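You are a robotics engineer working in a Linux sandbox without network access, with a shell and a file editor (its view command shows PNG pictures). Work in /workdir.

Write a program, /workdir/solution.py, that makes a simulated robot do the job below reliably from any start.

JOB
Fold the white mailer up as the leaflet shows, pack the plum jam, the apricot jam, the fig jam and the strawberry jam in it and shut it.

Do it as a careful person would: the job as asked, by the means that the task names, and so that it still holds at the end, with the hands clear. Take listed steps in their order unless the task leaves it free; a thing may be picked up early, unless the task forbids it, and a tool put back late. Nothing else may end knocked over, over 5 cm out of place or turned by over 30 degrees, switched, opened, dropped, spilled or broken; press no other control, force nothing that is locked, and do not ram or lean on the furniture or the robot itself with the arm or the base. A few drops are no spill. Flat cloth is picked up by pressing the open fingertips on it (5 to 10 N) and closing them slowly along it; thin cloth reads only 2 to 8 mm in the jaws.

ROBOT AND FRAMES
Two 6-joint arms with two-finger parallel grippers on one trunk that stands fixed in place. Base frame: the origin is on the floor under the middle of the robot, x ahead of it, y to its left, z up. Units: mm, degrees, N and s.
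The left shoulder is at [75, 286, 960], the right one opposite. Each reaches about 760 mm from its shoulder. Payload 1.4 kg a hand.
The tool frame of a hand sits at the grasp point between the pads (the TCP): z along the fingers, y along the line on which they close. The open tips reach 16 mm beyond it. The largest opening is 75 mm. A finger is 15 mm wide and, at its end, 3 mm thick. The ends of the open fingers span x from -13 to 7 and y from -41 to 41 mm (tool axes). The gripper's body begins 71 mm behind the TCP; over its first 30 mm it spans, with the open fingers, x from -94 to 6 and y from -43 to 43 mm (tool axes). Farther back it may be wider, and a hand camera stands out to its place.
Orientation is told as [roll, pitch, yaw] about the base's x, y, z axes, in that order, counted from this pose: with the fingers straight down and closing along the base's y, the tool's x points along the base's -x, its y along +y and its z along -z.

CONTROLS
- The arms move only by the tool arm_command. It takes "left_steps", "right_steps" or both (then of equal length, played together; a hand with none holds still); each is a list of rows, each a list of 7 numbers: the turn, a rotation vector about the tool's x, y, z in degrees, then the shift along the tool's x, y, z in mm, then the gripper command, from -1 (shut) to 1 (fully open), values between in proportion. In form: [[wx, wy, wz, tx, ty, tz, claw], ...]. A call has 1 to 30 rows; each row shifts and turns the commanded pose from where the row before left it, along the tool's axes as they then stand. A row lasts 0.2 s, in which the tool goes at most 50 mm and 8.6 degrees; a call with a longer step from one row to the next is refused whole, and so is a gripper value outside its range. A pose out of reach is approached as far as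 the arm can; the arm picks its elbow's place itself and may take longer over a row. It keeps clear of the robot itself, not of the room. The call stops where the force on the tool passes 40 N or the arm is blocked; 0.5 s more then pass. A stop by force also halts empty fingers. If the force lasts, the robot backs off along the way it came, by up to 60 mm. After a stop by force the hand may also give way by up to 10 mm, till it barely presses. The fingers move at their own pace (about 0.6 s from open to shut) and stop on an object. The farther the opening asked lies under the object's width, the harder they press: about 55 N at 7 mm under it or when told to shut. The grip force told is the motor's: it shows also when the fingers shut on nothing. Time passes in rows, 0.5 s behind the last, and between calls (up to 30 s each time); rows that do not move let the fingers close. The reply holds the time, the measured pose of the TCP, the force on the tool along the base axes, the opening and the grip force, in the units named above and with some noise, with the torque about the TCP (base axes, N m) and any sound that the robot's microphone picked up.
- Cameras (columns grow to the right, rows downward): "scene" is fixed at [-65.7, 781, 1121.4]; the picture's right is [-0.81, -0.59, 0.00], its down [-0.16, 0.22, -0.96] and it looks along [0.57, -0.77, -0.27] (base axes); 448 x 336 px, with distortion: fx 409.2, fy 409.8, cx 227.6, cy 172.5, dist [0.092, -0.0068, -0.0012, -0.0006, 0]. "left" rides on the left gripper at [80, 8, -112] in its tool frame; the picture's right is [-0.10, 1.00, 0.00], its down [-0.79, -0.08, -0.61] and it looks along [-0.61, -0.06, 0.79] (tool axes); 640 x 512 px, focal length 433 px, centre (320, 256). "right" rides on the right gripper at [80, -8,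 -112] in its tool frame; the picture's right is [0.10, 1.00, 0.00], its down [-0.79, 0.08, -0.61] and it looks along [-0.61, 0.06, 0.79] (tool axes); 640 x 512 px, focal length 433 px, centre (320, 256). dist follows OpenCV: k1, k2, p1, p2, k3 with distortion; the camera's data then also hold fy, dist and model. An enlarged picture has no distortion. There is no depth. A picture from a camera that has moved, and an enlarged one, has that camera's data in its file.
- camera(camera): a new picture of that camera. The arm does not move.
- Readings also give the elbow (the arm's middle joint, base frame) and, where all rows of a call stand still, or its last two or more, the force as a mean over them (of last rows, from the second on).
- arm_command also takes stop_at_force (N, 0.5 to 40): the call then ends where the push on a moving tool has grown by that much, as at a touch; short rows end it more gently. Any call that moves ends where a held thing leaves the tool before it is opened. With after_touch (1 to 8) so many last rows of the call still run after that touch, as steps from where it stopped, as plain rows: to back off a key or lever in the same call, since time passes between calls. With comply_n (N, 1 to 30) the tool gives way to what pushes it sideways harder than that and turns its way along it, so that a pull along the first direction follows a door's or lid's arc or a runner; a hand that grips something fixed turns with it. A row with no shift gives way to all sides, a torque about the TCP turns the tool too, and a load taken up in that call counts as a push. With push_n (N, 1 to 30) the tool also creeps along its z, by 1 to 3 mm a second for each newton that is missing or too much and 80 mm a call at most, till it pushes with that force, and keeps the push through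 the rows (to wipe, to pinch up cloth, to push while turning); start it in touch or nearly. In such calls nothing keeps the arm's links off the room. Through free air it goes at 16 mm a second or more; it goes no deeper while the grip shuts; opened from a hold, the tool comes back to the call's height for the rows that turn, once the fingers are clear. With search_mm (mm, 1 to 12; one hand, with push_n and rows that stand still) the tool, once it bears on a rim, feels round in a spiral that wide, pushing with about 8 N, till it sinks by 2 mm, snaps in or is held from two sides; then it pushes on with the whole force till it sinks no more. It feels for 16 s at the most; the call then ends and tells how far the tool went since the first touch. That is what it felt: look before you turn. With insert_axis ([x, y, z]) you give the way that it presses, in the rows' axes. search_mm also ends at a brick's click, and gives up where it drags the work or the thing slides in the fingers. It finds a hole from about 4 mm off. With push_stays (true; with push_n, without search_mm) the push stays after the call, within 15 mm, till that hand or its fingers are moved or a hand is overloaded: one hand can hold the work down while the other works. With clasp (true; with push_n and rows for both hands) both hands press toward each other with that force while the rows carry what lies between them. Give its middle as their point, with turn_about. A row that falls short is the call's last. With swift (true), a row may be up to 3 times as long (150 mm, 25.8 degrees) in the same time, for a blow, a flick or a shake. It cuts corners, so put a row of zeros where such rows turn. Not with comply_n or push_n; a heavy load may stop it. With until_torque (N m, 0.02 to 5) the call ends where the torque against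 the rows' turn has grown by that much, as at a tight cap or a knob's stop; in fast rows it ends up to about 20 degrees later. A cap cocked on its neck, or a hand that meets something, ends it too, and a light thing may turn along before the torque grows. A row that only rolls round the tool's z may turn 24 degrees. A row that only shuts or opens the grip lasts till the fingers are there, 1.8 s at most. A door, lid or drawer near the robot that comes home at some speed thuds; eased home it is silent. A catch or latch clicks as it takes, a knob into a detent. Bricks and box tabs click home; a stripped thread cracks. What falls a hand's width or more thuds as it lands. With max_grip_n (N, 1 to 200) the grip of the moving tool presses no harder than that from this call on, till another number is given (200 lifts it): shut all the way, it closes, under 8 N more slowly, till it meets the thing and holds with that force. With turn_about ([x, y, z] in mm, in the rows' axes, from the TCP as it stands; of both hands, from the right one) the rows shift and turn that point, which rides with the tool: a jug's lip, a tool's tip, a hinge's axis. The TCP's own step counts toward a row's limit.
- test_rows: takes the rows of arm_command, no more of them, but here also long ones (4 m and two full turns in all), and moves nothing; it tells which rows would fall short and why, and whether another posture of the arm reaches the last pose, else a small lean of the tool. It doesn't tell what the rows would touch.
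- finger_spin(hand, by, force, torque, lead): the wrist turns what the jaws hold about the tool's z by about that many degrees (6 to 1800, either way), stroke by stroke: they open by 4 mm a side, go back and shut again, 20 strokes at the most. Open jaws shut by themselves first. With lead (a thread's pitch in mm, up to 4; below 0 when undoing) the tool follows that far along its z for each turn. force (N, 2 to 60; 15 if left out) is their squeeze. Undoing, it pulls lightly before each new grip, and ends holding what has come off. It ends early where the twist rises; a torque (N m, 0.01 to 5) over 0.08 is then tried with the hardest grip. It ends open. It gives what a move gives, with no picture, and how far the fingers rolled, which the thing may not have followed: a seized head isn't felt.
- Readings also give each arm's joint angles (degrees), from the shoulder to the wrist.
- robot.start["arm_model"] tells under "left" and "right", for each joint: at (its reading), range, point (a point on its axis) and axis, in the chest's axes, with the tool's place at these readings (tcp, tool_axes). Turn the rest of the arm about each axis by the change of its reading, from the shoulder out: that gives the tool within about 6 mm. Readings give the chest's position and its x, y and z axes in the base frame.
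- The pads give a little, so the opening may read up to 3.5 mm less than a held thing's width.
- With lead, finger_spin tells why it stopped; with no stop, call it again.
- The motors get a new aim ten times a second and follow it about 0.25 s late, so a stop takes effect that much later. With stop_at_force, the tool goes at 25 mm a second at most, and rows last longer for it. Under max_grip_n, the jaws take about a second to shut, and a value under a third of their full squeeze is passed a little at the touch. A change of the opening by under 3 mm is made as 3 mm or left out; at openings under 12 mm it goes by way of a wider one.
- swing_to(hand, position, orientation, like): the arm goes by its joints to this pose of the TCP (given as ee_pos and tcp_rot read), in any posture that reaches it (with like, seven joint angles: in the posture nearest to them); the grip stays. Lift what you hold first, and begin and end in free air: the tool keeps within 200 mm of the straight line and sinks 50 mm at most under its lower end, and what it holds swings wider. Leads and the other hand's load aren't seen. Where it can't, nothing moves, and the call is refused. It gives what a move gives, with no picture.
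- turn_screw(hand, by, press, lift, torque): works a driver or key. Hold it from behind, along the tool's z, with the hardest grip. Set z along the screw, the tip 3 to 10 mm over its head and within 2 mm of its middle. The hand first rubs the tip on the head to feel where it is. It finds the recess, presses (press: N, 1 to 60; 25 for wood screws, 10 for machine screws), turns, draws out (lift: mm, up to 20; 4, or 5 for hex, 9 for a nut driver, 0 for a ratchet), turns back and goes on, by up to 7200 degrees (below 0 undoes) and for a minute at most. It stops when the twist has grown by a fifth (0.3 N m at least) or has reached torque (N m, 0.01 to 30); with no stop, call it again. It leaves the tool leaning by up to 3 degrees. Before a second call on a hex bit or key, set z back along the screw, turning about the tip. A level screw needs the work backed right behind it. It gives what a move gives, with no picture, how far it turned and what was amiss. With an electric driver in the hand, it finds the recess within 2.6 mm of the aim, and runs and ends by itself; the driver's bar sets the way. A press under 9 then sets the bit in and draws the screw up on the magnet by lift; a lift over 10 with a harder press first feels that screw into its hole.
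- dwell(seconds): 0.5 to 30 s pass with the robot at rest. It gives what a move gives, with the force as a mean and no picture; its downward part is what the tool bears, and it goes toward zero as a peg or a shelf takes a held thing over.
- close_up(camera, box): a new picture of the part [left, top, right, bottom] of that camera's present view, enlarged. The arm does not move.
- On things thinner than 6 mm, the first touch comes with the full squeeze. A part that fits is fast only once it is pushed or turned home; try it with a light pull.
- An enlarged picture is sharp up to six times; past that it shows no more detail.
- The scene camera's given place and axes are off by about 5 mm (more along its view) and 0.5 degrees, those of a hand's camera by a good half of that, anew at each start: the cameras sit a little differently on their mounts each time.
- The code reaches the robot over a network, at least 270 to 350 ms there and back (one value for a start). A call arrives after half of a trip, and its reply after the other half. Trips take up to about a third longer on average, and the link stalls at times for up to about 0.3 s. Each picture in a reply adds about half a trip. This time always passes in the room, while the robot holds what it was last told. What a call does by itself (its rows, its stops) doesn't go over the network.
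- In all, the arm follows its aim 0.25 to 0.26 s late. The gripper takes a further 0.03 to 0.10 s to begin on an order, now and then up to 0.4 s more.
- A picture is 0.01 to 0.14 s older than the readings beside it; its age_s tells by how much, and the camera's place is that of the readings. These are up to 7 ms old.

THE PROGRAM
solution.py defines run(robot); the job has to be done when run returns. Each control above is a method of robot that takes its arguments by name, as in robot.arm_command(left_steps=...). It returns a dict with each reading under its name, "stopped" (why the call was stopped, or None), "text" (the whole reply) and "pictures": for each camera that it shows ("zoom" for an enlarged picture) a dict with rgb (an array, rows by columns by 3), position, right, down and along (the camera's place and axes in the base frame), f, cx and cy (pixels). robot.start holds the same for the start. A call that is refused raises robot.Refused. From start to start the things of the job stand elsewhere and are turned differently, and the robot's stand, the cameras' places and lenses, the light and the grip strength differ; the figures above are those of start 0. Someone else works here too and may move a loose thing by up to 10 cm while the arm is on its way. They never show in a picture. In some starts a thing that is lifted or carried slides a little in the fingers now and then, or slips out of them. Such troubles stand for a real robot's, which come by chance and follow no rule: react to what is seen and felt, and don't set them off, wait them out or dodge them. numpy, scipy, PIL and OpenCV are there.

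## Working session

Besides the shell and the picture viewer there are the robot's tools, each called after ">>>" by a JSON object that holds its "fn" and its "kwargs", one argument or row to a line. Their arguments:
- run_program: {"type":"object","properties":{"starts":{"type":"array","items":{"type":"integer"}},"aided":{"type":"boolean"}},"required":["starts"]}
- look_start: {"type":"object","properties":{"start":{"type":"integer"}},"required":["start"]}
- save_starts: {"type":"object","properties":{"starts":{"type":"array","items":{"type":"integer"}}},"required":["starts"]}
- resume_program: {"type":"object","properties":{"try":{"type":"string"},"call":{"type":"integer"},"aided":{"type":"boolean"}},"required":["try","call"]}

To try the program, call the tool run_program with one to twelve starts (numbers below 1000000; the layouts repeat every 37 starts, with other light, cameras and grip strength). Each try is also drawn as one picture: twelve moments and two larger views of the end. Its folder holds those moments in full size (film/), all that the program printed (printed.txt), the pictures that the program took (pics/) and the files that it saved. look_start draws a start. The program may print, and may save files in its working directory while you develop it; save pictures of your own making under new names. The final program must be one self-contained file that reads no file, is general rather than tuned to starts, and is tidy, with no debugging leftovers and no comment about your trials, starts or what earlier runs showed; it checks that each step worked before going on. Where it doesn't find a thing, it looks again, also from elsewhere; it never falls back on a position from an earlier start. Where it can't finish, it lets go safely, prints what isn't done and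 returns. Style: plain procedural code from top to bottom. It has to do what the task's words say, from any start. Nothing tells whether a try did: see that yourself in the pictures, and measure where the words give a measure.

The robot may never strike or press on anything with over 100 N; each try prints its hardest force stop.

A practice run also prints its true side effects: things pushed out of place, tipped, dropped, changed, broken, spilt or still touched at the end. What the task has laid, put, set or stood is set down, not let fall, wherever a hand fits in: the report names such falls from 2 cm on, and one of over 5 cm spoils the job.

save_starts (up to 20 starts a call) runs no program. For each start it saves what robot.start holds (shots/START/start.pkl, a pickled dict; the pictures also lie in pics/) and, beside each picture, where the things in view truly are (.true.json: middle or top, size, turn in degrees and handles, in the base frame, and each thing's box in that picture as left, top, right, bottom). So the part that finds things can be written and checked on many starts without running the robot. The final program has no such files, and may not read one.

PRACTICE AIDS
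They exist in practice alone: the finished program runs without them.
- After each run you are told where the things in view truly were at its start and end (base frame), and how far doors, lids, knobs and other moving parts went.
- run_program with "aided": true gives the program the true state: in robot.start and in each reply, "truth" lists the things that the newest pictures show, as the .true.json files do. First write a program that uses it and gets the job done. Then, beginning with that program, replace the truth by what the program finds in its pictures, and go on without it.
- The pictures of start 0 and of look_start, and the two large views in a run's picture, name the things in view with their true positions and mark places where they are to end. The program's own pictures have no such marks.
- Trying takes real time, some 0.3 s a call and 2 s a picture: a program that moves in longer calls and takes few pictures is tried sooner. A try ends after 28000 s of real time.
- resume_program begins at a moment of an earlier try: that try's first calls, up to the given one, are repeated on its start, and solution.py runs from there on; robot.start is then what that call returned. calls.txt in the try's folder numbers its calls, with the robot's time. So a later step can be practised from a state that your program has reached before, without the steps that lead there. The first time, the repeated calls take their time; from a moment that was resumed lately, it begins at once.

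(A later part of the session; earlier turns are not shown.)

```bash
cd /workdir && for s in 194 206 204; do sed -n '/latch right/,/fold_ear l/p' runs/102_start$s/log.txt | tail -12 | cut -c1-170; echo; done; grep -a -A22 "latch left" runs/102_start194/log.txt | cut -c1-150 | tail -12
```

```text
  . 321  r [ 20. -85.   9.] F [ 2.  1. 23.] g 14.3 0 front=88 feR=90 feL=-33 oR=90 tR=90 iR=90 beR=90 beL=-35 B[401. 186.  -6.]
  . 322  r [  2. -68.  90.] F [ 1.  1. -1.] g 36.5 0 front=88 feR=90 feL=-33 oR=90 tR=87 iR=92 beR=90 beL=-35 B[401. 186.  -6.]
  . 326  l [ -2.  61. 105.] F [ 1.  0. -1.] g 50.2 0 front=88 feL=-33 tR=87 back=88 beL=-35 iL=18 wL=70 lid=-79 B[401. 186.  -6.]
  fit 327 l [0.98]  moved [-0.  1. -0.] off [-21.   9.   2.] oR=90~30/90?
  fit 331 l [0.91]  moved [-3.  0.  1.] off [-18.   8.   3.] oR=91~1/90
== 331 t919 close_side left 0 [383. 194.  -3.]
== 331 t919 grip_wall r 13 46 [383. 194.  -3.]
  . 334  r [-43. -83.  90.] F [-2. -3. -0.] g 36.1 0 feL=-33 lid=-79 wR=91 B[401. 186.  -6.]
  fit 335 r [0.64]  moved [ 1. -0.  2.] off [-18.   9.   2.]
  . 336  r [ 27. -82.  28.] F [-0. -1.  0.] g 36.1 0 lid=-79 tuck=64 wR=91 B[401. 186.  -6.]
  . 337  r [ 21. -83.  21.] F [-1. -2.  1.] g 8.8 31 beL=-35 lid=-79 wR=91 B[401. 186.  -5.]
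== 337 t940 fold_ear l 14 [1, 0, 0, 44] [383. 195.  -4.]

  . 310  r [ 27. -84.  10.] F [ 4.  1. 23.] g 14.1 0 beL=-37 feL=-35 beR=90 front=88 oR=90 tR=89 iR=90 feR=90 B[383. 215.   3.]
  . 311  r [ -0. -71.  90.] F [ 1.  3. -0.] g 36.6 0 beL=-37 feL=-35 beR=90 front=88 oR=90 tR=89 iR=90 feR=90 B[383. 215.   3.]
  . 315  l [ -2.  66. 101.] F [-0.  0. -0.] g 50.1 0 wL=70 beL=-37 iL=19 lid=-78 back=88 feL=-35 front=88 tR=89 B[383. 216.   3.]
  fit 316 l [0.96]  moved [-1. -2. -1.] off [12.  1. -0.] oR=90~30/90?
  fit 320 l [0.67]  moved [-1. -0.  1.] off [13.  1. -0.] oR=90~1/90
== 320 t898 close_side left 0 [396. 217.   3.]
== 320 t898 grip_wall r 13 46 [396. 217.   3.]
  . 323  r [-40. -83.  89.] F [-1. -4. -0.] g 36.0 0 lid=-78 feL=-35 wR=94 B[383. 216.   3.]
  fit 324 r [0.62]  moved [2. 1. 1.] off [11. -1.  0.]
  . 325  r [ 25. -85.  27.] F [-1. -2. -0.] g 36.0 0 lid=-78 tuck=67 wR=94 B[383. 216.   3.]
  . 326  r [ 21. -85.  20.] F [-1. -0.  3.] g 9.0 35 beL=-37 lid=-78 wR=94 B[382. 213.   3.]
== 326 t918 fold_ear l 14 [1, 0, 0, 44] [394. 215.   3.]

  . 291  r [ 29. -86.   9.] F [ 4.  4. 21.] g 13.2 0 feL=-34 feR=90 oR=90 beL=-36 back=88 tR=90 beR=90 iR=89 B[407. 201.   7.]
  . 292  r [  1. -73.  87.] F [ 1.  1. -1.] g 36.9 0 feL=-34 front=88 feR=90 oR=90 beL=-36 tR=90 beR=90 iR=89 B[407. 200.   7.]
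  . 296  l [ -5.  64. 101.] F [-0.  1.  1.] g 50.1 0 feL=-34 front=88 iL=18 beL=-36 back=88 tR=90 lid=-76 wL=70 B[407. 200.   7.]
  fit 297 l [0.94]  moved [ 0.  0. -1.] off [-6. -8. -1.] oR=90~30/90?
  fit 301 l [0.86]  moved [-1. -0.  0.] off [-6. -9. -2.] oR=91~1/90
== 301 t848 close_side left 0 [401. 191.   5.]
== 301 t848 grip_wall r 13 46 [401. 191.   5.]
  . 304  r [-40. -83.  90.] F [-2. -1.  1.] g 35.7 0 feL=-34 lid=-76 wR=92 B[407. 200.   7.]
  fit 305 r [0.75]  moved [ 0. -1.  2.] off [-6. -8. -2.]
  . 306  r [ 25. -84.  27.] F [-3. -2.  2.] g 35.7 0 lid=-76 wR=92 tuck=67 B[407. 200.   7.]
  . 307  r [ 21. -85.  20.] F [1. 1. 2.] g 9.0 29 beL=-36 lid=-76 wR=92 B[407. 201.   7.]
== 307 t869 fold_ear l 14 [1, 0, 0, 44] [401. 192.   5.]

  . 380  r [-41. -84.  85.] F [ 1.  2. -2.] g 35.6 0 feL=90 tL=88 wR=91 B[399. 186.  -5.]
  fit 381 r [0.63]  moved [ 4. -0. -1.] off [-18.  12.   2.] oL=95~3/90?
  fit 386 l [0.9]  moved [-0.  4.  1.] off [-18.   8.   2.] tuck=70~7/64? wL=71~8/70? wR=90~1/91?
  fit 388 l [0.75]  moved [1. 2. 0.] off [-19.   6.   2.] tuck=72~4/64? wL=73~2/70?
== 388 t1067 square_wing 1 0 [380. 192.  -3.]
== 388 t1067 drag [400 100  52] [380. 192.  -3.]
  . 390  l [-60.  -3.  87.] F [-2.  1. -1.] g 44.0 0  B[399. 186.  -5.]
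  fit 391 l [0.75]  moved [ 1. -3.  0.] off [-19.   9.   2.] tuck=72~4/64?
  . 392  l [-62.  -3.  21.] F [-0.  0.  1.] g 44.0 0  B[399. 186.  -5.]
  . 393  l [-60.  -3.  20.] F [-1.  0.  1.] g 2.2 50  B[397. 187.  -5.]
  . 394  l [ -11. -142.   25.] F [-2.  2. -1.] g 2.2 31  B[412.  93.  50.] tilt1 z776.0
  . 395  l [-61.   2.  88.] F [ 0. -0. -2.] g 43.1 0  B[412.  93.  50.]
```

```bash
cd /workdir && cp -r src dev/src_102 && cat src/*.py > /tmp/all.py && python3 - <<'E'
import ast,re,collections
s=open('/tmp/all.py').read(); t=ast.parse(s)
names=collections.Counter(n.id for n in ast.walk(t) if isinstance(n,ast.Name) and isinstance(n.ctx,ast.Load))
for n in t.body:
    if isinstance(n,(ast.FunctionDef,ast.ClassDef)) and not names[n.name]: print('unused',n.name)
    if isinstance(n,ast.Assign):
        for x in ast.walk(n.targets[0]):
            if isinstance(x,ast.Name) and not names[x.id]: print('unused',x.id)
for f in ast.walk(t):
    if isinstance(f,ast.FunctionDef):
        L={n.id for n in ast.walk(f) if isinstance(n,ast.Name) and isinstance(n.ctx,ast.Load)}
        U={n.id for n in ast.walk(f) if isinstance(n,ast.Name) and isinstance(n.ctx,ast.Store)}|{a.arg for a in f.args.args}
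        if U-L-{'_'}: print(f.name,U-L-{'_'})
L=[len(l) for l in s.split('\n')]; print(len(L),[(k,sum(l>k for l in L)) for k in (120,130,140,150)])
print(sorted(set(re.findall(r'\bS\.(\w+)',s))))
E
python3 -m pyflakes --version; python3 -m pycodestyle --version; python3 -m black --version; cat src/b_card.py; sed -n '1,/^def camera_mount/p' src/c_est.py
```

```text
unused run
outline {'inside_depth'}
2172 [(120, 98), (130, 43), (140, 12), (150, 2)]
['P', 'aim', 'carrying', 'clicked', 'command', 'edge', 'far', 'fetching', 'free', 'holding', 'jars', 'joints', 'locked', 'pressed', 'pushed', 'reading', 'reckoned', 'robot', 'tray', 'way', 'x']
# ---------------------------------------------------------------- the mailer
# Its own frame: u runs from the front wall to the lid, v to the left, z up, from the middle of the floor.

CARD = 2.8


def mirrored(points, su=1, sv=1):
    return [(su * u, sv * v) for u, v in points]


def symmetric(half):
    return half + mirrored(half[::-1], sv=-1)


def die_line():
    """For each panel its parent, a point on its crease, the way it lies from there, and its outline."""
    notch = [(-120 + 10.5 * cos(a), 10.5 * sin(a)) for a in (15, 45, 70, 90)]
    corner = [(265 + 22 * sin(a), 49.5 + 22 * cos(a)) for a in (0, 22, 45, 68, 90)]
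    ear = [(59, 84.8), (59, 132), (63, 136.3), (100, 136.3), (114.3, 113), (117, 84.8)]
    wing = [(122, 76.7), (123.5, 89), (131, 102), (145, 115), (169, 128.5), (203, 128.5), (222, 76.7)]
    panels = {
        'floor': (None, (0, 0), (0, 0), symmetric([(-57.5, 88.2), (57.5, 88.2)])),
        'front': ('floor', (-57.5, 0), (-1, 0), symmetric(notch + [(-120, 84.8), (-57.5, 84.8)])),
        'back': ('floor', (57.5, 0), (1, 0), symmetric([(57.5, 84.5), (120.5, 84.5)])),
        'lid': ('back', (120.5, 0), (1, 0), symmetric([(120.5, 76.7), (231, 76.7)])),
        'tuck': ('lid', (231, 0), (1, 0), symmetric([(231, 71.5)] + corner))}
    strips = (('outer', [(57.5, 88.2), (57.5, 151.3)]), ('top', [(53.8, 151.3), (53.5, 158)]),
              ('inner', [(53.5, 158), (50.5, 216), (40, 216), (38, 219), (20, 219), (18, 216)]))
    for s in (1, -1):
        parent = 'floor'
        for name, half in strips:
            panels[name, s] = (parent, (0, half[0][1] * s), (0, s), mirrored(half + mirrored(half[::-1], -1), sv=s))
            parent = (name, s)
        panels['front ear', s] = ('front', (0, 84.8 * s), (0, s), mirrored(ear, -1, s))
        panels['back ear', s] = ('back', (0, 84.8 * s), (0, s), mirrored(ear, 1, s))
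        panels['wing', s] = ('lid', (0, 76.7 * s), (0, s), mirrored(wing, 1, s))
    return panels


PANELS = die_line()
CREASES = list(PANELS)[1:]
SLOTS = [mirrored([(18, 79.5), (18, 83.5), (41, 83.5), (41, 79.5)], su, sv) for su in (1, -1) for sv in (1, -1)]


def panel_frames(folds):
    """For each panel (R, t), which take (u, v, height over the card's mid-plane) into the mailer's frame."""
    frames = {'floor': (np.eye(3), CARD / 2 * UP)}
    for name in CREASES:
        parent, at, way, _ = PANELS[name]
        R, t = frames[parent]
        Q, at = rot(np.array([way[1], -way[0], 0.0]) * folds.get(name, 0.0)), np.array([*at, 0.0])
        frames[name] = (R @ Q, t + R @ (at - Q @ at))
    return frames


def family(name):
    """The numbers of a panel and of all that hang on it."""
    return [list(PANELS).index(name)] + [k for child in CREASES if PANELS[child][0] == name for k in family(child)]


def within(outline, point):
    return cv2.pointPolygonTest(np.float32(outline), (float(point[0]), float(point[1])), False) >= 0


def edge_samples(step=5.0):
    """Rows of (panel number, u, v, outward normal, whether it is a cut edge) along every panel's outline."""
    rows = []
    for k, (name, (_, _, _, outline)) in enumerate(PANELS.items()):
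        for ring in [outline] + (SLOTS if name == 'floor' else []):
            corners = np.array(ring, float)
            for a, b in zip(corners, np.roll(corners, -1, axis=0)):
                length = np.linalg.norm(b - a)
                if length < step:
                    continue
                normal = np.array([b[1] - a[1], a[0] - b[0]]) / length
                if within(ring, (a + b) / 2 + 0.3 * normal) == (ring is outline):
                    normal = -normal
                for share in (np.arange(length // step) + 0.5) / (length // step):
                    point = a + (b - a) * share
                    joined = ring is outline and any(within(p[3], point + 0.4 * normal) for p in PANELS.values())
                    rows.append([k, *point, *normal, not joined])
    return np.array(rows)


def panel_raster():
    """The panel number at each half millimetre of the blank, from u = -130 and v = -230; 255 is air."""
    raster = np.full((920, 860), 255, np.uint8)
    for k, outline in [*enumerate(p[3] for p in PANELS.values()), *((255, slot) for slot in SLOTS)]:
        cv2.fillPoly(raster, [np.int32(np.round((np.array(outline) + [130, 230]) * 2))], k)
    return raster


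EDGES = edge_samples()
RASTER = panel_raster()
SPOTS = np.array([(RASTER[row, column], column / 2 - 130, row / 2 - 230) for row in range(0, 920, 20) for column in range(0, 860, 20)
                  if RASTER[row, column] < 255] + EDGES[::2, :3].tolist())


# ---------------------------------------------------------------- what is known, and how well
# One vector S.x with its covariance S.P holds, for each arm, how the true joints differ from their readings and
# how the camera sits; then the mailer's place on the table and the angle of each crease.

OFFSET, FLEX, SLACK, LAG, PLAY, MOUNT = (np.arange(a, b) for a, b in ((0, 6), (6, 10), (10, 12), (12, 18), (18, 24), (24, 30)))
ARM = {'left': np.arange(30), 'right': 30 + np.arange(30)}
BOX = 60 + np.arange(3)
FOLD = {name: 63 + k for k, name in enumerate(CREASES)}
PLAY_SPREAD = 0.22
ARM_SPREAD = np.r_[[1.5, 2, 2, 2, 2, 2], [0.15, 0.3, 0.6, 0.6], [0.4, 0.4], [0.25] + [0.1] * 5, [PLAY_SPREAD] * 6,
                   [2.5, 2, 3, 0.3, 0.3, 0.3]]


def begin_estimate():
    S.x = np.zeros(63 + len(CREASES))
    S.x[BOX] = 420, 200, 0
    S.P = np.diag(np.r_[ARM_SPREAD, ARM_SPREAD, [200, 200, 90], np.zeros(len(CREASES))] ** 2)


def expect(index, value, spread):
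    """Replaces what was known about these numbers."""
    S.x[index] = value
    S.P[index, :] = 0
    S.P[:, index] = 0
    S.P[index, index] = np.square(spread)


def doubt(index, spread):
    S.P[index, index] += np.square(spread)


def folds(x):
    return {name: x[k] for name, k in FOLD.items()}


def fold(name):
    return S.x[FOLD[name]]


def spread(name):
    return np.sqrt(S.P[FOLD[name], FOLD[name]])


def box_frame(x):
    return np.array([*x[BOX[:2]], TABLE]), rot(x[BOX[2]] * UP)


def world(point):
    origin, A = box_frame(S.x)
    return origin + np.asarray(point, float) @ A.T


def joint_error(x, hand, load, way):
    """True minus read joint angles, under these gravity torques and after moving this way."""
    a = x[ARM[hand]]
    return (a[OFFSET] + a[PLAY] + a[LAG] * way + np.r_[0, a[FLEX], 0] * load
            + np.r_[0, 0, 0, a[SLACK], 0] * np.tanh(load / 0.1))


def read_joints(hand):
    roll, pitch, yaw = S.reading[hand + '_tcp_rot']
    R = rot([0, 0, yaw]) @ rot([0, pitch, 0]) @ rot([roll, 0, 0]) @ tool_axes(0)
    return joints_for(hand, np.array(S.reading[hand + '_ee_pos'], float), R)[0]


def true_pose(hand):
    q = read_joints(hand)
    return chain(hand, q + joint_error(S.x, hand, gravity(hand, q), S.way[hand]))[:2]


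def fingertips(hand):
    p, R = true_pose(hand)
    return p + TIP * R[:, 2]


def gap(hand):
    return S.reading[hand + '_finger_gap']


def update(residuals, prior, free, scale, noise):
    """Moves S.x to where it best explains residuals(x), outliers aside; returns the covariance there."""
    mean, P = prior
    free = free[np.diag(P)[free] > 1e-8]
    for _ in range(2):
        r = residuals(S.x)
        J = np.zeros((len(r), len(mean)))
        for k in free:
            x = S.x.copy()
            x[k] += 0.01
            J[:, k] = (residuals(x) - r) / 0.01
        weighted = J.T / (noise ** 2 * (1 + (r / scale) ** 2))
        posterior = np.linalg.solve(np.eye(len(mean)) + P @ weighted @ J, P)
        S.x = mean + posterior @ weighted @ (J @ (S.x - mean) - r)
    return (posterior + posterior.T) / 2


# ---------------------------------------------------------------- pictures

FINGER = np.array([(x, y, z) for z, back, thick in ((16, -4, 3), (-11, -23, 7), (-37, -42, 18), (-51, -58, 25), (-62, -75, 25))
                   for x in (back, 6) for y in (0, thick)], float)
def camera_mount(x, hand):
python3.13: No module named pyflakes
python3.13: No module named pycodestyle
python3.13: No module named black
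```

```bash
cd /workdir && sed -n '1,/^def plan_hold/p;/^def plan_front_wall/,/^def plan_ear/p' src/g_fold.py
```

```text
# ---------------------------------------------------------------- creasing flaps that lie flat
# A crease keeps about 0.6 of what it is bent beyond 14 degrees, so a flap has to go far past upright to stay upright.

def plan_jaws(hand, name, keys):
    """Plans a stroke in which one fingertip pins the card inside a crease while the jaws tilt about it."""
    crease, out, _ = FLAPS[name]
    way = heading(out)

    def point(option, inside, tilt, grip, z=0, press=0, shut=False, share=1):
        flip, slant = option
        aside = {'tuck': -30 * flip, 'front': -30}.get(name, 0)
        pivot = np.array([crease[0], crease[1] + aside, CARD + z + 4 * abs(sin(slant))]) - inside * way
        axes = rot(tilt * heading(out - 90)) @ rot(slant * way) @ tool_axes(out + 90 * flip)
        result = at(pivot, axes, grip, flip, [0, 0, -press], shut)
        result.off[1] *= share
        return result

    options = [(abs(slant) / 6, (flip, slant)) for flip in (1, -1) for slant in range(-35, 36, 5)]
    return easiest(hand, point, options, lambda P: [P(*key) for key in keys])


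def plan_lift(hand, name):
    depth, tilt = FLAPS[name][2], 46 if name[0] == 'inner' else 54
    plan = plan_jaws(hand, name, [(65 - depth, -6, 75, 0, 16), (7, -6, 75, 70), (7, tilt, depth), (7, tilt, 75, 8)])
    plan.tilt = tilt
    return plan


def lift_flap(plan, name, attempt):
    """Hooks the free edge of a flat flap with one fingertip and swings it up, so that it keeps standing off the table."""
    hand, J, (crease, out, depth) = plan.hand, plan.point, FLAPS[name]
    bias, press = ((-2.6, 16), (-4, 16), (-3.2, 20), (-5, 18), (-1.5, 16))[attempt % 5]
    wide, near = 65 - depth, depth + 5

    def hooked(angle, force):
        return J(inside, bias + angle, np.hypot(span - (depth - 1) * (1 - cos(angle)), (depth - 1) * sin(angle)), 0, force, True)

    approach(hand, lambda: J(wide, -6, 75, 70))
    doubt(FOLD[name], 25)
    move(hand, [J(wide, -6, 75, 20), J(wide, -6, 75, 5), J(wide, -6, 75, 3.5, 4, share=-1)], 12, 0, 9)
    for sweep in (15, 22):
        move(hand, [J(sweep, -6, near, 3, 4, share=-1)] * 2, 12, 1)
        inside = near / 2 - (fingertips(hand) - world([*crease, 0])) @ heading(S.x[BOX[2]] + out)
        if inside > 6:
            break
    move(hand, [J(inside, bias, near, -1, press, share=0.4)] * 2, 12, 0)
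    span, tilt = gap(hand), bias + 14
    move(hand, [hooked(angle, press) for angle in (0, 0, 0.7, 1.5, 2.2, 3, 4, 6, 9, 14)], 10)
    if gap(hand) > depth - 8 and squeeze(hand) > 3:
        inside, span, tilt = inside + gap(hand) - span, gap(hand), plan.tilt
        move(hand, [hooked(angle, 20) for angle in np.linspace(16, tilt - bias, 8)], 10, 2, 12)
    span = gap(hand)
    move(hand, [J(inside, tilt, span, 3), J(inside, tilt, min(span + 14, 75), 4), J(inside, tilt, 75, 8), J(inside - 4, tilt / 2, 75, 30),
                J(inside - 4, 0, 75, 70)], 10, 2, 200)
    check(hand, {name: 0.45 * tilt * (span > depth - 12)})


def plan_fold(hand, name, angle):
    depth = FLAPS[name][2]
    inside = 69 - depth * cos(angle)
    return plan_jaws(hand, name, [(inside, -1, 75, 0, 18), (inside, -1, 75, depth * sin(angle) + 45), (inside, 54, 50), (inside, 54, 8)])


def fold_flap(plan, name):
    """Gets a fingertip behind a flap that stands off the table and shuts the jaws over it.

    The tuck flap is folded less than the others: its spring against the front wall is what keeps the lid shut.
    """
    hand, J, depth, start = plan.hand, plan.point, FLAPS[name][2], fold(name)
    inside, height = 69 - depth * cos(start), depth * sin(start)
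    most = 54 if name != 'tuck' else 47 if start < 50 else 49
    last_grip = 7 if name != 'tuck' else inside * cos(most) + 4.5
    approach(hand, lambda: J(inside, -1, 75, height + 45))
    doubt(FOLD[name], 35)
    arc = []
    for angle in np.arange(start + 2, 170, 4):
        edge = np.array([inside + depth * cos(angle), depth * sin(angle)])
        reach = np.sqrt(max(edge @ edge - height ** 2, 100))
        tilt = np.degrees(np.arctan2(edge[1], edge[0]) - np.arctan2(height, reach))
        if tilt > most:
            break
        arc.append(J(inside, tilt, min(reach - 4, 75), 0, 20))
    move(hand, [J(inside, -1, 75, 15), J(inside, -1, 75, -2), J(inside, 1, 75, 0, 18)] + [J(inside, 1, 66, 0, 18)] * 2 + arc, 12, 0, 10)
    move(hand, [J(inside, most, grip, 0, 17) for grip in np.linspace(max(reach - 6, last_grip), last_grip, 12)], 10, 3, 200)
    move(hand, [J(inside, most, last_grip + 23, 0, 10), J(inside, most - 15, 60, 0, 4), J(inside, 20, 75, 4), J(inside, 0, 75, 85)], 10, 2)
    check(hand, {name: 23 + most})


def plan_press(hand, name):
    depth = FLAPS[name][2]
    inside = min(depth + 6, 68 - depth * cos(fold(name)))
    plan = plan_jaws(hand, name, [(inside, 0, 75, 0, 16), (inside, 0, 75, depth + 30), (inside, 25, inside), (inside, 34, 36)])
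    plan.inside = inside
    return plan


def press_flap(plan, name):
    """Presses a standing flap down nearly flat on its panel, after which it stays upright."""
    hand, J, depth, inside = plan.hand, plan.point, FLAPS[name][2], plan.inside
    approach(hand, lambda: J(inside, 0, 75, depth + 30))
    doubt(FOLD[name], 25)
    move(hand, [J(inside, 0, 75, 15), J(inside, 0, 75, -2), J(inside, 3, 75, 0, 16)], 12)
    arc = [J(inside, 12, inside + 8, 0, 18), J(inside, 25, inside + 2, 0, 20)]
    for angle in np.linspace(125, 168, 9):
        radius = np.interp(angle, [125, 170], [0.6 * inside, depth - 11])
        du, dz = inside + radius * cos(angle) + 2 * sin(angle), radius * sin(angle) - 2 * cos(angle) - 1.4
        arc.append(J(inside, np.degrees(np.arctan2(dz, du)), np.hypot(du, dz) - 1, 0, 24, share=angle <= 140))
    move(hand, arc, 10, 4)
    move(hand, [J(inside, 30, 35, 0, 14), J(inside, 25, inside, 0, 6), J(inside, 8, 75, 2), J(inside - 5, 0, 75, depth + 35)], 14, 2)
    S.pressed.add(name)
    check(hand, {name: 92})


def next_stroke(hand, name, attempt):
    """The planner and the stroke that take a flap one step further."""
    if fold(name) < 13:
        return lambda: plan_lift(hand, name), partial(lift_flap, name=name, attempt=attempt)
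    if fold(name) < 60 or name not in WINGS:
        return lambda: plan_fold(hand, name, fold(name)), partial(fold_flap, name=name)
    return lambda: plan_press(hand, name), partial(press_flap, name=name)


def raise_handle(attempt):
    """Works on the flap that is best within reach, to drag the blank by. If none is, slides the blank nearer."""
    def merit(choice):
        score = min(next_stroke(*choice, attempt)[0]().score, plan_fold(*choice, 25).score, 9)
        return score + 6 * (fold(choice[1]) >= 13) + 2 * (choice[0] == 'left') + 2 * (choice[1] in WINGS)

    choice = max(product(SIDE, [*WINGS, 'front', 'tuck']), key=merit)
    if merit(choice) < 4:
        return slide(np.array([max(365, S.edge + 45), 195]))
    planner, stroke = next_stroke(*choice, attempt)
    stroke(planner())


def raise_flap(name, least, usual):
    """Works on a flap till it stays at this angle or more; a wing also till it has been pressed."""
    def stroke(attempt):
        planner, work = next_stroke('left', name, attempt)
        work(placed_for(usual, planner))

    until(lambda: fold(name) >= least and (name in S.pressed or name not in WINGS), stroke, 'a flap could not be raised', 16)


def crease_flaps():
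    """Creases what cannot be backed up later: the lid's wings and tuck, and the inner walls."""
    until(handles, raise_handle, 'no flap could be raised', 12)
    for name in sorted(WINGS, key=fold, reverse=True):
        raise_flap(name, 84, (365, 195, 12))
    for name in (('inner', 1), ('inner', -1)):
        raise_flap(name, 13, (385, 200, 8))
    raise_flap('tuck', 60, (360, 185, 62))


# ---------------------------------------------------------------- the front and the back wall

def plan_hold(hand, options, grip, press, worker):
def plan_front_wall():
    def point(option, angle, force=0, up=0):
        place = [-57.5 - 48 * cos(angle) - 2 * sin(angle), -25, 1.4 + 48 * sin(angle) - 1.4 * cos(angle) + up]
        return at(place, tool_axes(*option), 0, 0, [force * sin(angle), 0, force * cos(angle)])

    options = [(abs(lean - 25) / 4 + toward / 10, (yaw, toward, lean)) for yaw in (90, 0, -90) for toward in (0, 15, 30, 45) for lean in (15, 25, 35)]
    plan = easiest('right', point, options, lambda P: [P(50, up=60), P(50), P(110), P(165)])
    azimuth = outward('left', world([60, 50, 0])) - S.x[BOX[2]]
    options = [(lean / 8 + abs(yaw) / 30 + abs(toward) / 30 + cost, (spot, azimuth + yaw, azimuth + toward, lean))
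               for cost, spot in ((0, (42, 55)), (1, (85, 50))) for yaw in range(-90, 91, 30) for toward in range(-60, 61, 30) for lean in (10, 20, 30, 40)]
    return with_holder(plan, plan_hold('left', options, 0, 20, plan.bulk))


def raise_front_wall(_):
    """Presses the front wall far inward, so that it stays upright; that bends its ears back."""
    plan = placed_for((390, 160, 22), plan_front_wall)
    P = plan.point
    hold_down(plan.holder)
    approach('right', lambda: P(50, up=60))
    doubt(FOLD['front'], 25)
    for s in (1, -1):
        expect(FOLD['front ear', s], -40, 15)
    move('right', [P(50), P(75, 1), P(100, 3), P(120, 4), P(135, 5)], 12)
    for angle, force in ((145, 6), (153, 8), (160, 10), (163, 13), (163, 16)):
        move('right', [P(angle, force)], 6, 4)
    move('right', [P(163, 16)] * 6 + [P(150, 3), P(120), P(90), P(60), P(60, up=60)], 12, 2)
    let_go('left')
    check('right', {'front': 95})


# How the back wall is swung over by the left wing: its angle, the lid's slope, how far the wrist leads that slope,
# and the push along u and z. The lead bends the lid's crease early, or wall and lid would jam in a straight line.
BACK_SWING = [(0, 0, 0, 0, 0), (10, 10, 0, 0, 1), (20, 20, 0, 0, 1), (30, 26, 0, -1, 1), (45, 33, 2, -3, 1), (60, 30, 6, -6, 1),
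              (75, 22, 11, -9, 1), (90, 15, 14, -11, 0), (105, 14, 10, -9, -2), (120, 19, 3, -7, -5), (135, 26, 0, -6, -9),
              (148, 32, 0, -4, -12), (160, 36, 0, -2, -15), (166, 38, 0, -1, -18)]


def wing_point(option, s, angles, out=28, grip=2, shut=False, force=(0, 0, 0)):
    """A way point with the jaws astride a wing, the fingertips so far out from its crease."""
    flip, slant = option
    return on(('wing', s), angles, [182, s * (76.7 + out), 0], rot(slant * UP) @ tool_axes(flip, -90 * s, 90), grip, force, shut)


def plan_back_wall():
    def point(option, back, slope, wing=45, lead=0, **more):
        result = wing_point(option, 1, {'back': back, 'lid': slope - back, ('wing', 1): wing}, **more)
        result.R = rot(lead * heading(S.x[BOX[2]] + 90)) @ result.R
        return result

    start = (fold('back'), fold('back') + fold('lid'), fold(('wing', 1)))
    plan = easiest('left', point, [(abs(slant - 10) / 2, (0, slant)) for slant in (10, 5, 15, 20)], lambda P: [P(*start, out=100, grip=40), P(*start)],
                   further=lambda P: [P(*stage[:2], lead=stage[2]) for stage in BACK_SWING[1::3]] + [P(86, 11, 72, out=95, grip=44)])
    options = [((lean - 30) / 4, ((-23, -5), 0, 0, lean)) for lean in (30, 34, 38, 42)]
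    return with_holder(plan, plan_hold('right', options, 70, 22, plan.bulk))


def raise_back_wall(_):
    """Holds the lid by its left wing and drives the back wall far inward with it, so that the wall stays upright."""
    plan = placed_for((390, 160, 22), plan_back_wall)
    G, wing = plan.point, ('wing', 1)
    hold_down(plan.holder)
    holder = S.holding['right']
    start = (fold('back'), fold('back') + fold('lid'), fold(wing))
    approach('left', lambda: G(*start, out=100, grip=40))
    move('left', [G(*start, grip=40)], 15)
    move('left', [G(*start, shut=True)], 10, 3, 200)
    if gap('left') < 1.2:
        raise Upset('the jaws missed the wing')
    doubt([FOLD['back'], FOLD['lid'], FOLD[wing]], 35)
    for s in (1, -1):
        expect(FOLD['back ear', s], -38, 15)
    stages = [stage for stage in BACK_SWING if stage[0] >= start[0]]
    for part in (stages[:-8], stages[-8:-4], stages[-4:-1], stages[-1:] * 8):
        if part:
            braced = aim((holder.p, holder.R), holder.grip, holder.force - part[-1][3] * heading(S.x[BOX[2]]))
            way = [G(back, slope, lead=lead, shut=True, force=(du, 0, dz)) for back, slope, lead, du, dz in part]
            drive({'left': way, 'right': [braced]}, 12)
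            if np.linalg.norm(true_pose('left')[0] - S.aim['left'].p) > 34:
                raise Upset('the back wall has jammed')
    back_up = [G(back, slope, shut=True) for back, slope in ((150, 36), (135, 36), (120, 32), (100, 22))] + [G(86, 11, 68, shut=True)]
    drive({'left': back_up, 'right': [holder]}, 12)
    move('left', [G(86, 11, 72, grip=44)] * 2 + [G(86, 11, 76, out=95, grip=44)], 12, 2)
    let_go('right')
    for name, angle in (('back', 84), ('lid', -74), (wing, 69), ('front', 81)):
        expect(FOLD[name], angle, 8)
    survey('left', ['back', 'lid'])


# ---------------------------------------------------------------- the sides

PACKING_PLACE = (400, 100, 52)


def plan_ear(hand, wall):
```

```bash
cd /workdir && ls && wc -l src/*.py && awk 'length>130{print FILENAME": "FNR": "length}' src/*.py
```

```text
__pycache__
dev
pics
runs
shots
solution.py
src
start0
summ.py
   149 src/a_geo.py
    98 src/b_card.py
   387 src/c_est.py
   265 src/d_move.py
   286 src/e_find.py
   183 src/f_place.py
   504 src/g_fold.py
   299 src/h_pack.py
  2171 total
src/b_card.py: 95: 133
src/c_est.py: 140: 133
src/c_est.py: 244: 143
src/d_move.py: 179: 141
src/d_move.py: 207: 133
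src/d_move.py: 227: 136
src/d_move.py: 237: 134
src/e_find.py: 9: 133
src/e_find.py: 12: 136
src/e_find.py: 103: 133
src/e_find.py: 107: 132
src/e_find.py: 174: 131
src/e_find.py: 248: 134
src/e_find.py: 279: 135
src/f_place.py: 144: 140
src/f_place.py: 160: 132
src/g_fold.py: 53: 138
src/g_fold.py: 61: 137
src/g_fold.py: 83: 136
src/g_fold.py: 85: 139
src/g_fold.py: 109: 133
src/g_fold.py: 190: 150
src/g_fold.py: 194: 156
src/g_fold.py: 235: 151
src/g_fold.py: 236: 133
src/g_fold.py: 264: 134
src/g_fold.py: 285: 143
src/g_fold.py: 292: 136
src/g_fold.py: 302: 147
src/g_fold.py: 312: 143
src/g_fold.py: 317: 134
src/g_fold.py: 330: 132
src/g_fold.py: 333: 134
src/g_fold.py: 346: 131
src/g_fold.py: 351: 143
src/g_fold.py: 399: 146
src/h_pack.py: 157: 138
src/h_pack.py: 159: 136
src/h_pack.py: 175: 143
src/h_pack.py: 182: 143
src/h_pack.py: 183: 138
src/h_pack.py: 220: 135
src/h_pack.py: 292: 140
```

```bash
cd /workdir && diff -r src dev/src_102 && echo same; cat src/a_geo.py src/b_card.py
```

```text
same
"""Folds a roll-end mailer from its flat blank, packs four jars of jam in it and shuts it.

Units are mm, degrees and N. A pose is a pair (TCP position, tool axes).
"""
import re
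from functools import partial
from itertools import islice, product
from types import SimpleNamespace

import cv2
import numpy as np
from scipy.spatial.distance import cdist

TABLE = 770.0
SIDE = {'left': 1, 'right': -1}
OTHER = {'left': 'right', 'right': 'left'}
UP = np.array([0.0, 0.0, 1.0])
S = SimpleNamespace()


class Upset(Exception):
    """A stroke went wrong and can be tried again."""


class Unfinished(Exception):
    """A step of the job could not be done."""


# ---------------------------------------------------------------- geometry

def sin(angle):
    return np.sin(np.radians(angle))


def cos(angle):
    return np.cos(np.radians(angle))


def rot(vector):
    return cv2.Rodrigues(np.radians(np.asarray(vector, float)))[0]


def cross(a, b):
    return np.array([a[1] * b[2] - a[2] * b[1], a[2] * b[0] - a[0] * b[2], a[0] * b[1] - a[1] * b[0]])


def rot_vector(R):
    return np.degrees(cv2.Rodrigues(R)[0][:, 0])


def heading(azimuth):
    return np.array([cos(azimuth), sin(azimuth), 0.0])


def wrapped(angle):
    return (angle + 180.0) % 360.0 - 180.0


def tool_axes(yaw, toward=0.0, lean=0.0):
    """The tool points down, is turned by yaw, then leans till its fingers point toward an azimuth."""
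    return rot(lean * heading(toward - 90)) @ rot(yaw * UP) @ np.diag([-1.0, 1.0, -1.0])


def roll_pitch_yaw(R):
    M = R @ tool_axes(0)
    return np.degrees([np.arctan2(M[2, 1], M[2, 2]), -np.arcsin(M[2, 0]), np.arctan2(M[1, 0], M[0, 0])])


# ---------------------------------------------------------------- the arms

JOINT_LOW = np.array([-148.0, -88, 2, -88, 2, -118])
JOINT_HIGH = np.array([173.0, 118, 175, 88, 178, 118])
JOINT_STIFFNESS = np.array([300.0, 330, 260, 14, 14, 8])    # N m / rad, motor and gears together
MOTOR_GIVE = np.array([0.12, 0.12, 0.15, 3.7, 4.3, 6.3])     # degrees / N m
FRICTION_LAG = np.array([0.08, 0.18, 0.25, 0.6, 0.4, 0.25])
TIP = 16.0
FINGER_BALLS = np.array([(1, 2, 11, 5), (-4, 3, -3, 8), (-2, 5, -18, 8), (-18, 5, -18, 8), (-6, 9, -38, 12), (-30, 9, -38, 12),
                         (-8, 12, -55, 14), (-48, 12, -55, 14)], float)
BODY_BALLS = np.array([(x, y, -81, 15) for x in (-79, -56, -32, -9) for y in (-28, 0, 28)]
                      + [(x, y, -82, 11) for x in (-58, -27) for y in (-49, 49)] + [(-44, 0, z, 30) for z in (-115, -150, -185)]
                      + [(15, 3, -133, 8), (45, 6, -126, 8), (80, 8, -112, 19)], float)
FINGERS = 2 * len(FINGER_BALLS)


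def joints_for(hand, p, R):
    """The joint angles of a pose, and the reach that is to spare there."""
    s = SIDE[hand]
    z = R[:, 2]
    wrist = p - 166.3 * z - 44.0 * R[:, 0] - [60, 300 * s, 960]
    azimuth = np.arctan2(wrist[1], wrist[0])
    out = heading(np.degrees(azimuth))
    pitch = np.arctan2(-z[2], z @ out)
    swing = np.arcsin(np.clip(z @ cross(UP, out), -1, 1))
    back = -(out * np.sin(pitch) + UP * np.cos(pitch))
    roll = np.arctan2(cross(back, R[:, 0]) @ z, back @ R[:, 0])
    r, h = wrist @ out - 20 - 74 * np.cos(pitch), wrist[2] + 74 * np.sin(pitch)
    upper, fore = 264.0, 252.24
    d = np.clip(np.hypot(r, h), 30, upper + fore - 1e-6)
    shoulder = np.arctan2(r, h) - np.arccos((upper ** 2 + d ** 2 - fore ** 2) / (2 * upper * d))
    elbow = np.pi - np.arccos((upper ** 2 + fore ** 2 - d ** 2) / (2 * upper * fore)) + np.arctan2(60, 245)
    q = [-s * azimuth, shoulder, elbow, pitch - shoulder - elbow + np.pi / 2, np.pi / 2 + s * swing, -s * roll]
    return np.degrees(q), upper + fore - np.hypot(r, h)


def margin(hand, p, R):
    q, spare = joints_for(hand, p, R)
    return min(np.min(q - JOINT_LOW), np.min(JOINT_HIGH - q), spare)


def chain(hand, q):
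    """The pose at these joint angles, with each joint's axis and a point on it."""
    s = SIDE[hand]
    offsets = ([60, 300 * s, 960], [20, 0, 0], [0, 0, 264], [245, 0, 60], [74, 0, 0], [0, 0, 0])
    own_axes = ([0, 0, -s], [0, 1, 0], [0, 1, 0], [0, 1, 0], [0, 0, s], [-s, 0, 0])
    p, A, points, axes = np.zeros(3), np.eye(3), [], []
    for offset, axis, angle in zip(offsets, np.array(own_axes, float), q - [0, 0, 90, 0, 90, 0]):
        p = p + A @ offset
        points.append(p)
        axes.append(A @ axis)
        A = A @ rot(axis * angle)
    R = A @ [[0, 0, 1], [0, 1, 0], [-1, 0, 0]]
    return p + R @ [44, 0, 166.3], R, np.array(points), np.array(axes)


def torques(points, axes, at, force):
    """The joint torques in N m that a force at a point gives."""
    return np.sum(axes * np.cross(at - points, force), axis=1) / 1000


def gravity(hand, q):
    p, R, points, axes = chain(hand, q)
    masses = ((1.0, points[2], 1), (0.8, points[3], 2), (0.4, points[4], 3), (0.7, p + R @ [-44, 0, -100], 5))
    return sum(torques(points, axes, at, -9.81 * m * UP) * (np.arange(6) <= last) for m, at, last in masses)


def bulk(hand, p, R, opening):
    """Rows of (x, y, z, radius): balls that fill the fingers, then the gripper and its camera, then the forearm."""
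    finger = FINGER_BALLS + [0, opening / 2, 0, 0]
    own = np.r_[finger, finger * [1, -1, 1, 1], BODY_BALLS * [1, SIDE[hand], 1, 1]]
    elbow, wrist, knuckle = chain(hand, joints_for(hand, p, R)[0])[2][2:5]
    arm = np.r_[np.linspace(knuckle, wrist, 3), np.linspace(wrist, elbow, 7)[1:]]
    return np.r_[np.c_[p + own[:, :3] @ R.T, own[:, 3]], np.c_[arm, np.full(len(arm), 35.0)]]


def outward(hand, point):
    """The azimuth from the arm's foot to a point."""
    return np.degrees(np.arctan2(point[1] - 300 * SIDE[hand], point[0] - 60))


# ---------------------------------------------------------------- the mailer
# Its own frame: u runs from the front wall to the lid, v to the left, z up, from the middle of the floor.

CARD = 2.8


def mirrored(points, su=1, sv=1):
    return [(su * u, sv * v) for u, v in points]


def symmetric(half):
    return half + mirrored(half[::-1], sv=-1)


def die_line():
    """For each panel its parent, a point on its crease, the way it lies from there, and its outline."""
    notch = [(-120 + 10.5 * cos(a), 10.5 * sin(a)) for a in (15, 45, 70, 90)]
    corner = [(265 + 22 * sin(a), 49.5 + 22 * cos(a)) for a in (0, 22, 45, 68, 90)]
    ear = [(59, 84.8), (59, 132), (63, 136.3), (100, 136.3), (114.3, 113), (117, 84.8)]
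    wing = [(122, 76.7), (123.5, 89), (131, 102), (145, 115), (169, 128.5), (203, 128.5), (222, 76.7)]
    panels = {
        'floor': (None, (0, 0), (0, 0), symmetric([(-57.5, 88.2), (57.5, 88.2)])),
        'front': ('floor', (-57.5, 0), (-1, 0), symmetric(notch + [(-120, 84.8), (-57.5, 84.8)])),
        'back': ('floor', (57.5, 0), (1, 0), symmetric([(57.5, 84.5), (120.5, 84.5)])),
        'lid': ('back', (120.5, 0), (1, 0), symmetric([(120.5, 76.7), (231, 76.7)])),
        'tuck': ('lid', (231, 0), (1, 0), symmetric([(231, 71.5)] + corner))}
    strips = (('outer', [(57.5, 88.2), (57.5, 151.3)]), ('top', [(53.8, 151.3), (53.5, 158)]),
              ('inner', [(53.5, 158), (50.5, 216), (40, 216), (38, 219), (20, 219), (18, 216)]))
    for s in (1, -1):
        parent = 'floor'
        for name, half in strips:
            panels[name, s] = (parent, (0, half[0][1] * s), (0, s), mirrored(half + mirrored(half[::-1], -1), sv=s))
            parent = (name, s)
        panels['front ear', s] = ('front', (0, 84.8 * s), (0, s), mirrored(ear, -1, s))
        panels['back ear', s] = ('back', (0, 84.8 * s), (0, s), mirrored(ear, 1, s))
        panels['wing', s] = ('lid', (0, 76.7 * s), (0, s), mirrored(wing, 1, s))
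    return panels


PANELS = die_line()
CREASES = list(PANELS)[1:]
SLOTS = [mirrored([(18, 79.5), (18, 83.5), (41, 83.5), (41, 79.5)], su, sv) for su in (1, -1) for sv in (1, -1)]


def panel_frames(folds):
    """For each panel (R, t), which take (u, v, height over the card's mid-plane) into the mailer's frame."""
    frames = {'floor': (np.eye(3), CARD / 2 * UP)}
    for name in CREASES:
        parent, at, way, _ = PANELS[name]
        R, t = frames[parent]
        Q, at = rot(np.array([way[1], -way[0], 0.0]) * folds.get(name, 0.0)), np.array([*at, 0.0])
        frames[name] = (R @ Q, t + R @ (at - Q @ at))
    return frames


def family(name):
    """The numbers of a panel and of all that hang on it."""
    return [list(PANELS).index(name)] + [k for child in CREASES if PANELS[child][0] == name for k in family(child)]


def within(outline, point):
    return cv2.pointPolygonTest(np.float32(outline), (float(point[0]), float(point[1])), False) >= 0


def edge_samples(step=5.0):
    """Rows of (panel number, u, v, outward normal, whether it is a cut edge) along every panel's outline."""
    rows = []
    for k, (name, (_, _, _, outline)) in enumerate(PANELS.items()):
        for ring in [outline] + (SLOTS if name == 'floor' else []):
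            corners = np.array(ring, float)
            for a, b in zip(corners, np.roll(corners, -1, axis=0)):
                length = np.linalg.norm(b - a)
                if length < step:
                    continue
                normal = np.array([b[1] - a[1], a[0] - b[0]]) / length
                if within(ring, (a + b) / 2 + 0.3 * normal) == (ring is outline):
                    normal = -normal
                for share in (np.arange(length // step) + 0.5) / (length // step):
                    point = a + (b - a) * share
                    joined = ring is outline and any(within(p[3], point + 0.4 * normal) for p in PANELS.values())
                    rows.append([k, *point, *normal, not joined])
    return np.array(rows)


def panel_raster():
    """The panel number at each half millimetre of the blank, from u = -130 and v = -230; 255 is air."""
    raster = np.full((920, 860), 255, np.uint8)
    for k, outline in [*enumerate(p[3] for p in PANELS.values()), *((255, slot) for slot in SLOTS)]:
        cv2.fillPoly(raster, [np.int32(np.round((np.array(outline) + [130, 230]) * 2))], k)
    return raster


EDGES = edge_samples()
RASTER = panel_raster()
SPOTS = np.array([(RASTER[row, column], column / 2 - 130, row / 2 - 230) for row in range(0, 920, 20) for column in range(0, 860, 20)
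                  if RASTER[row, column] < 255] + EDGES[::2, :3].tolist())
```

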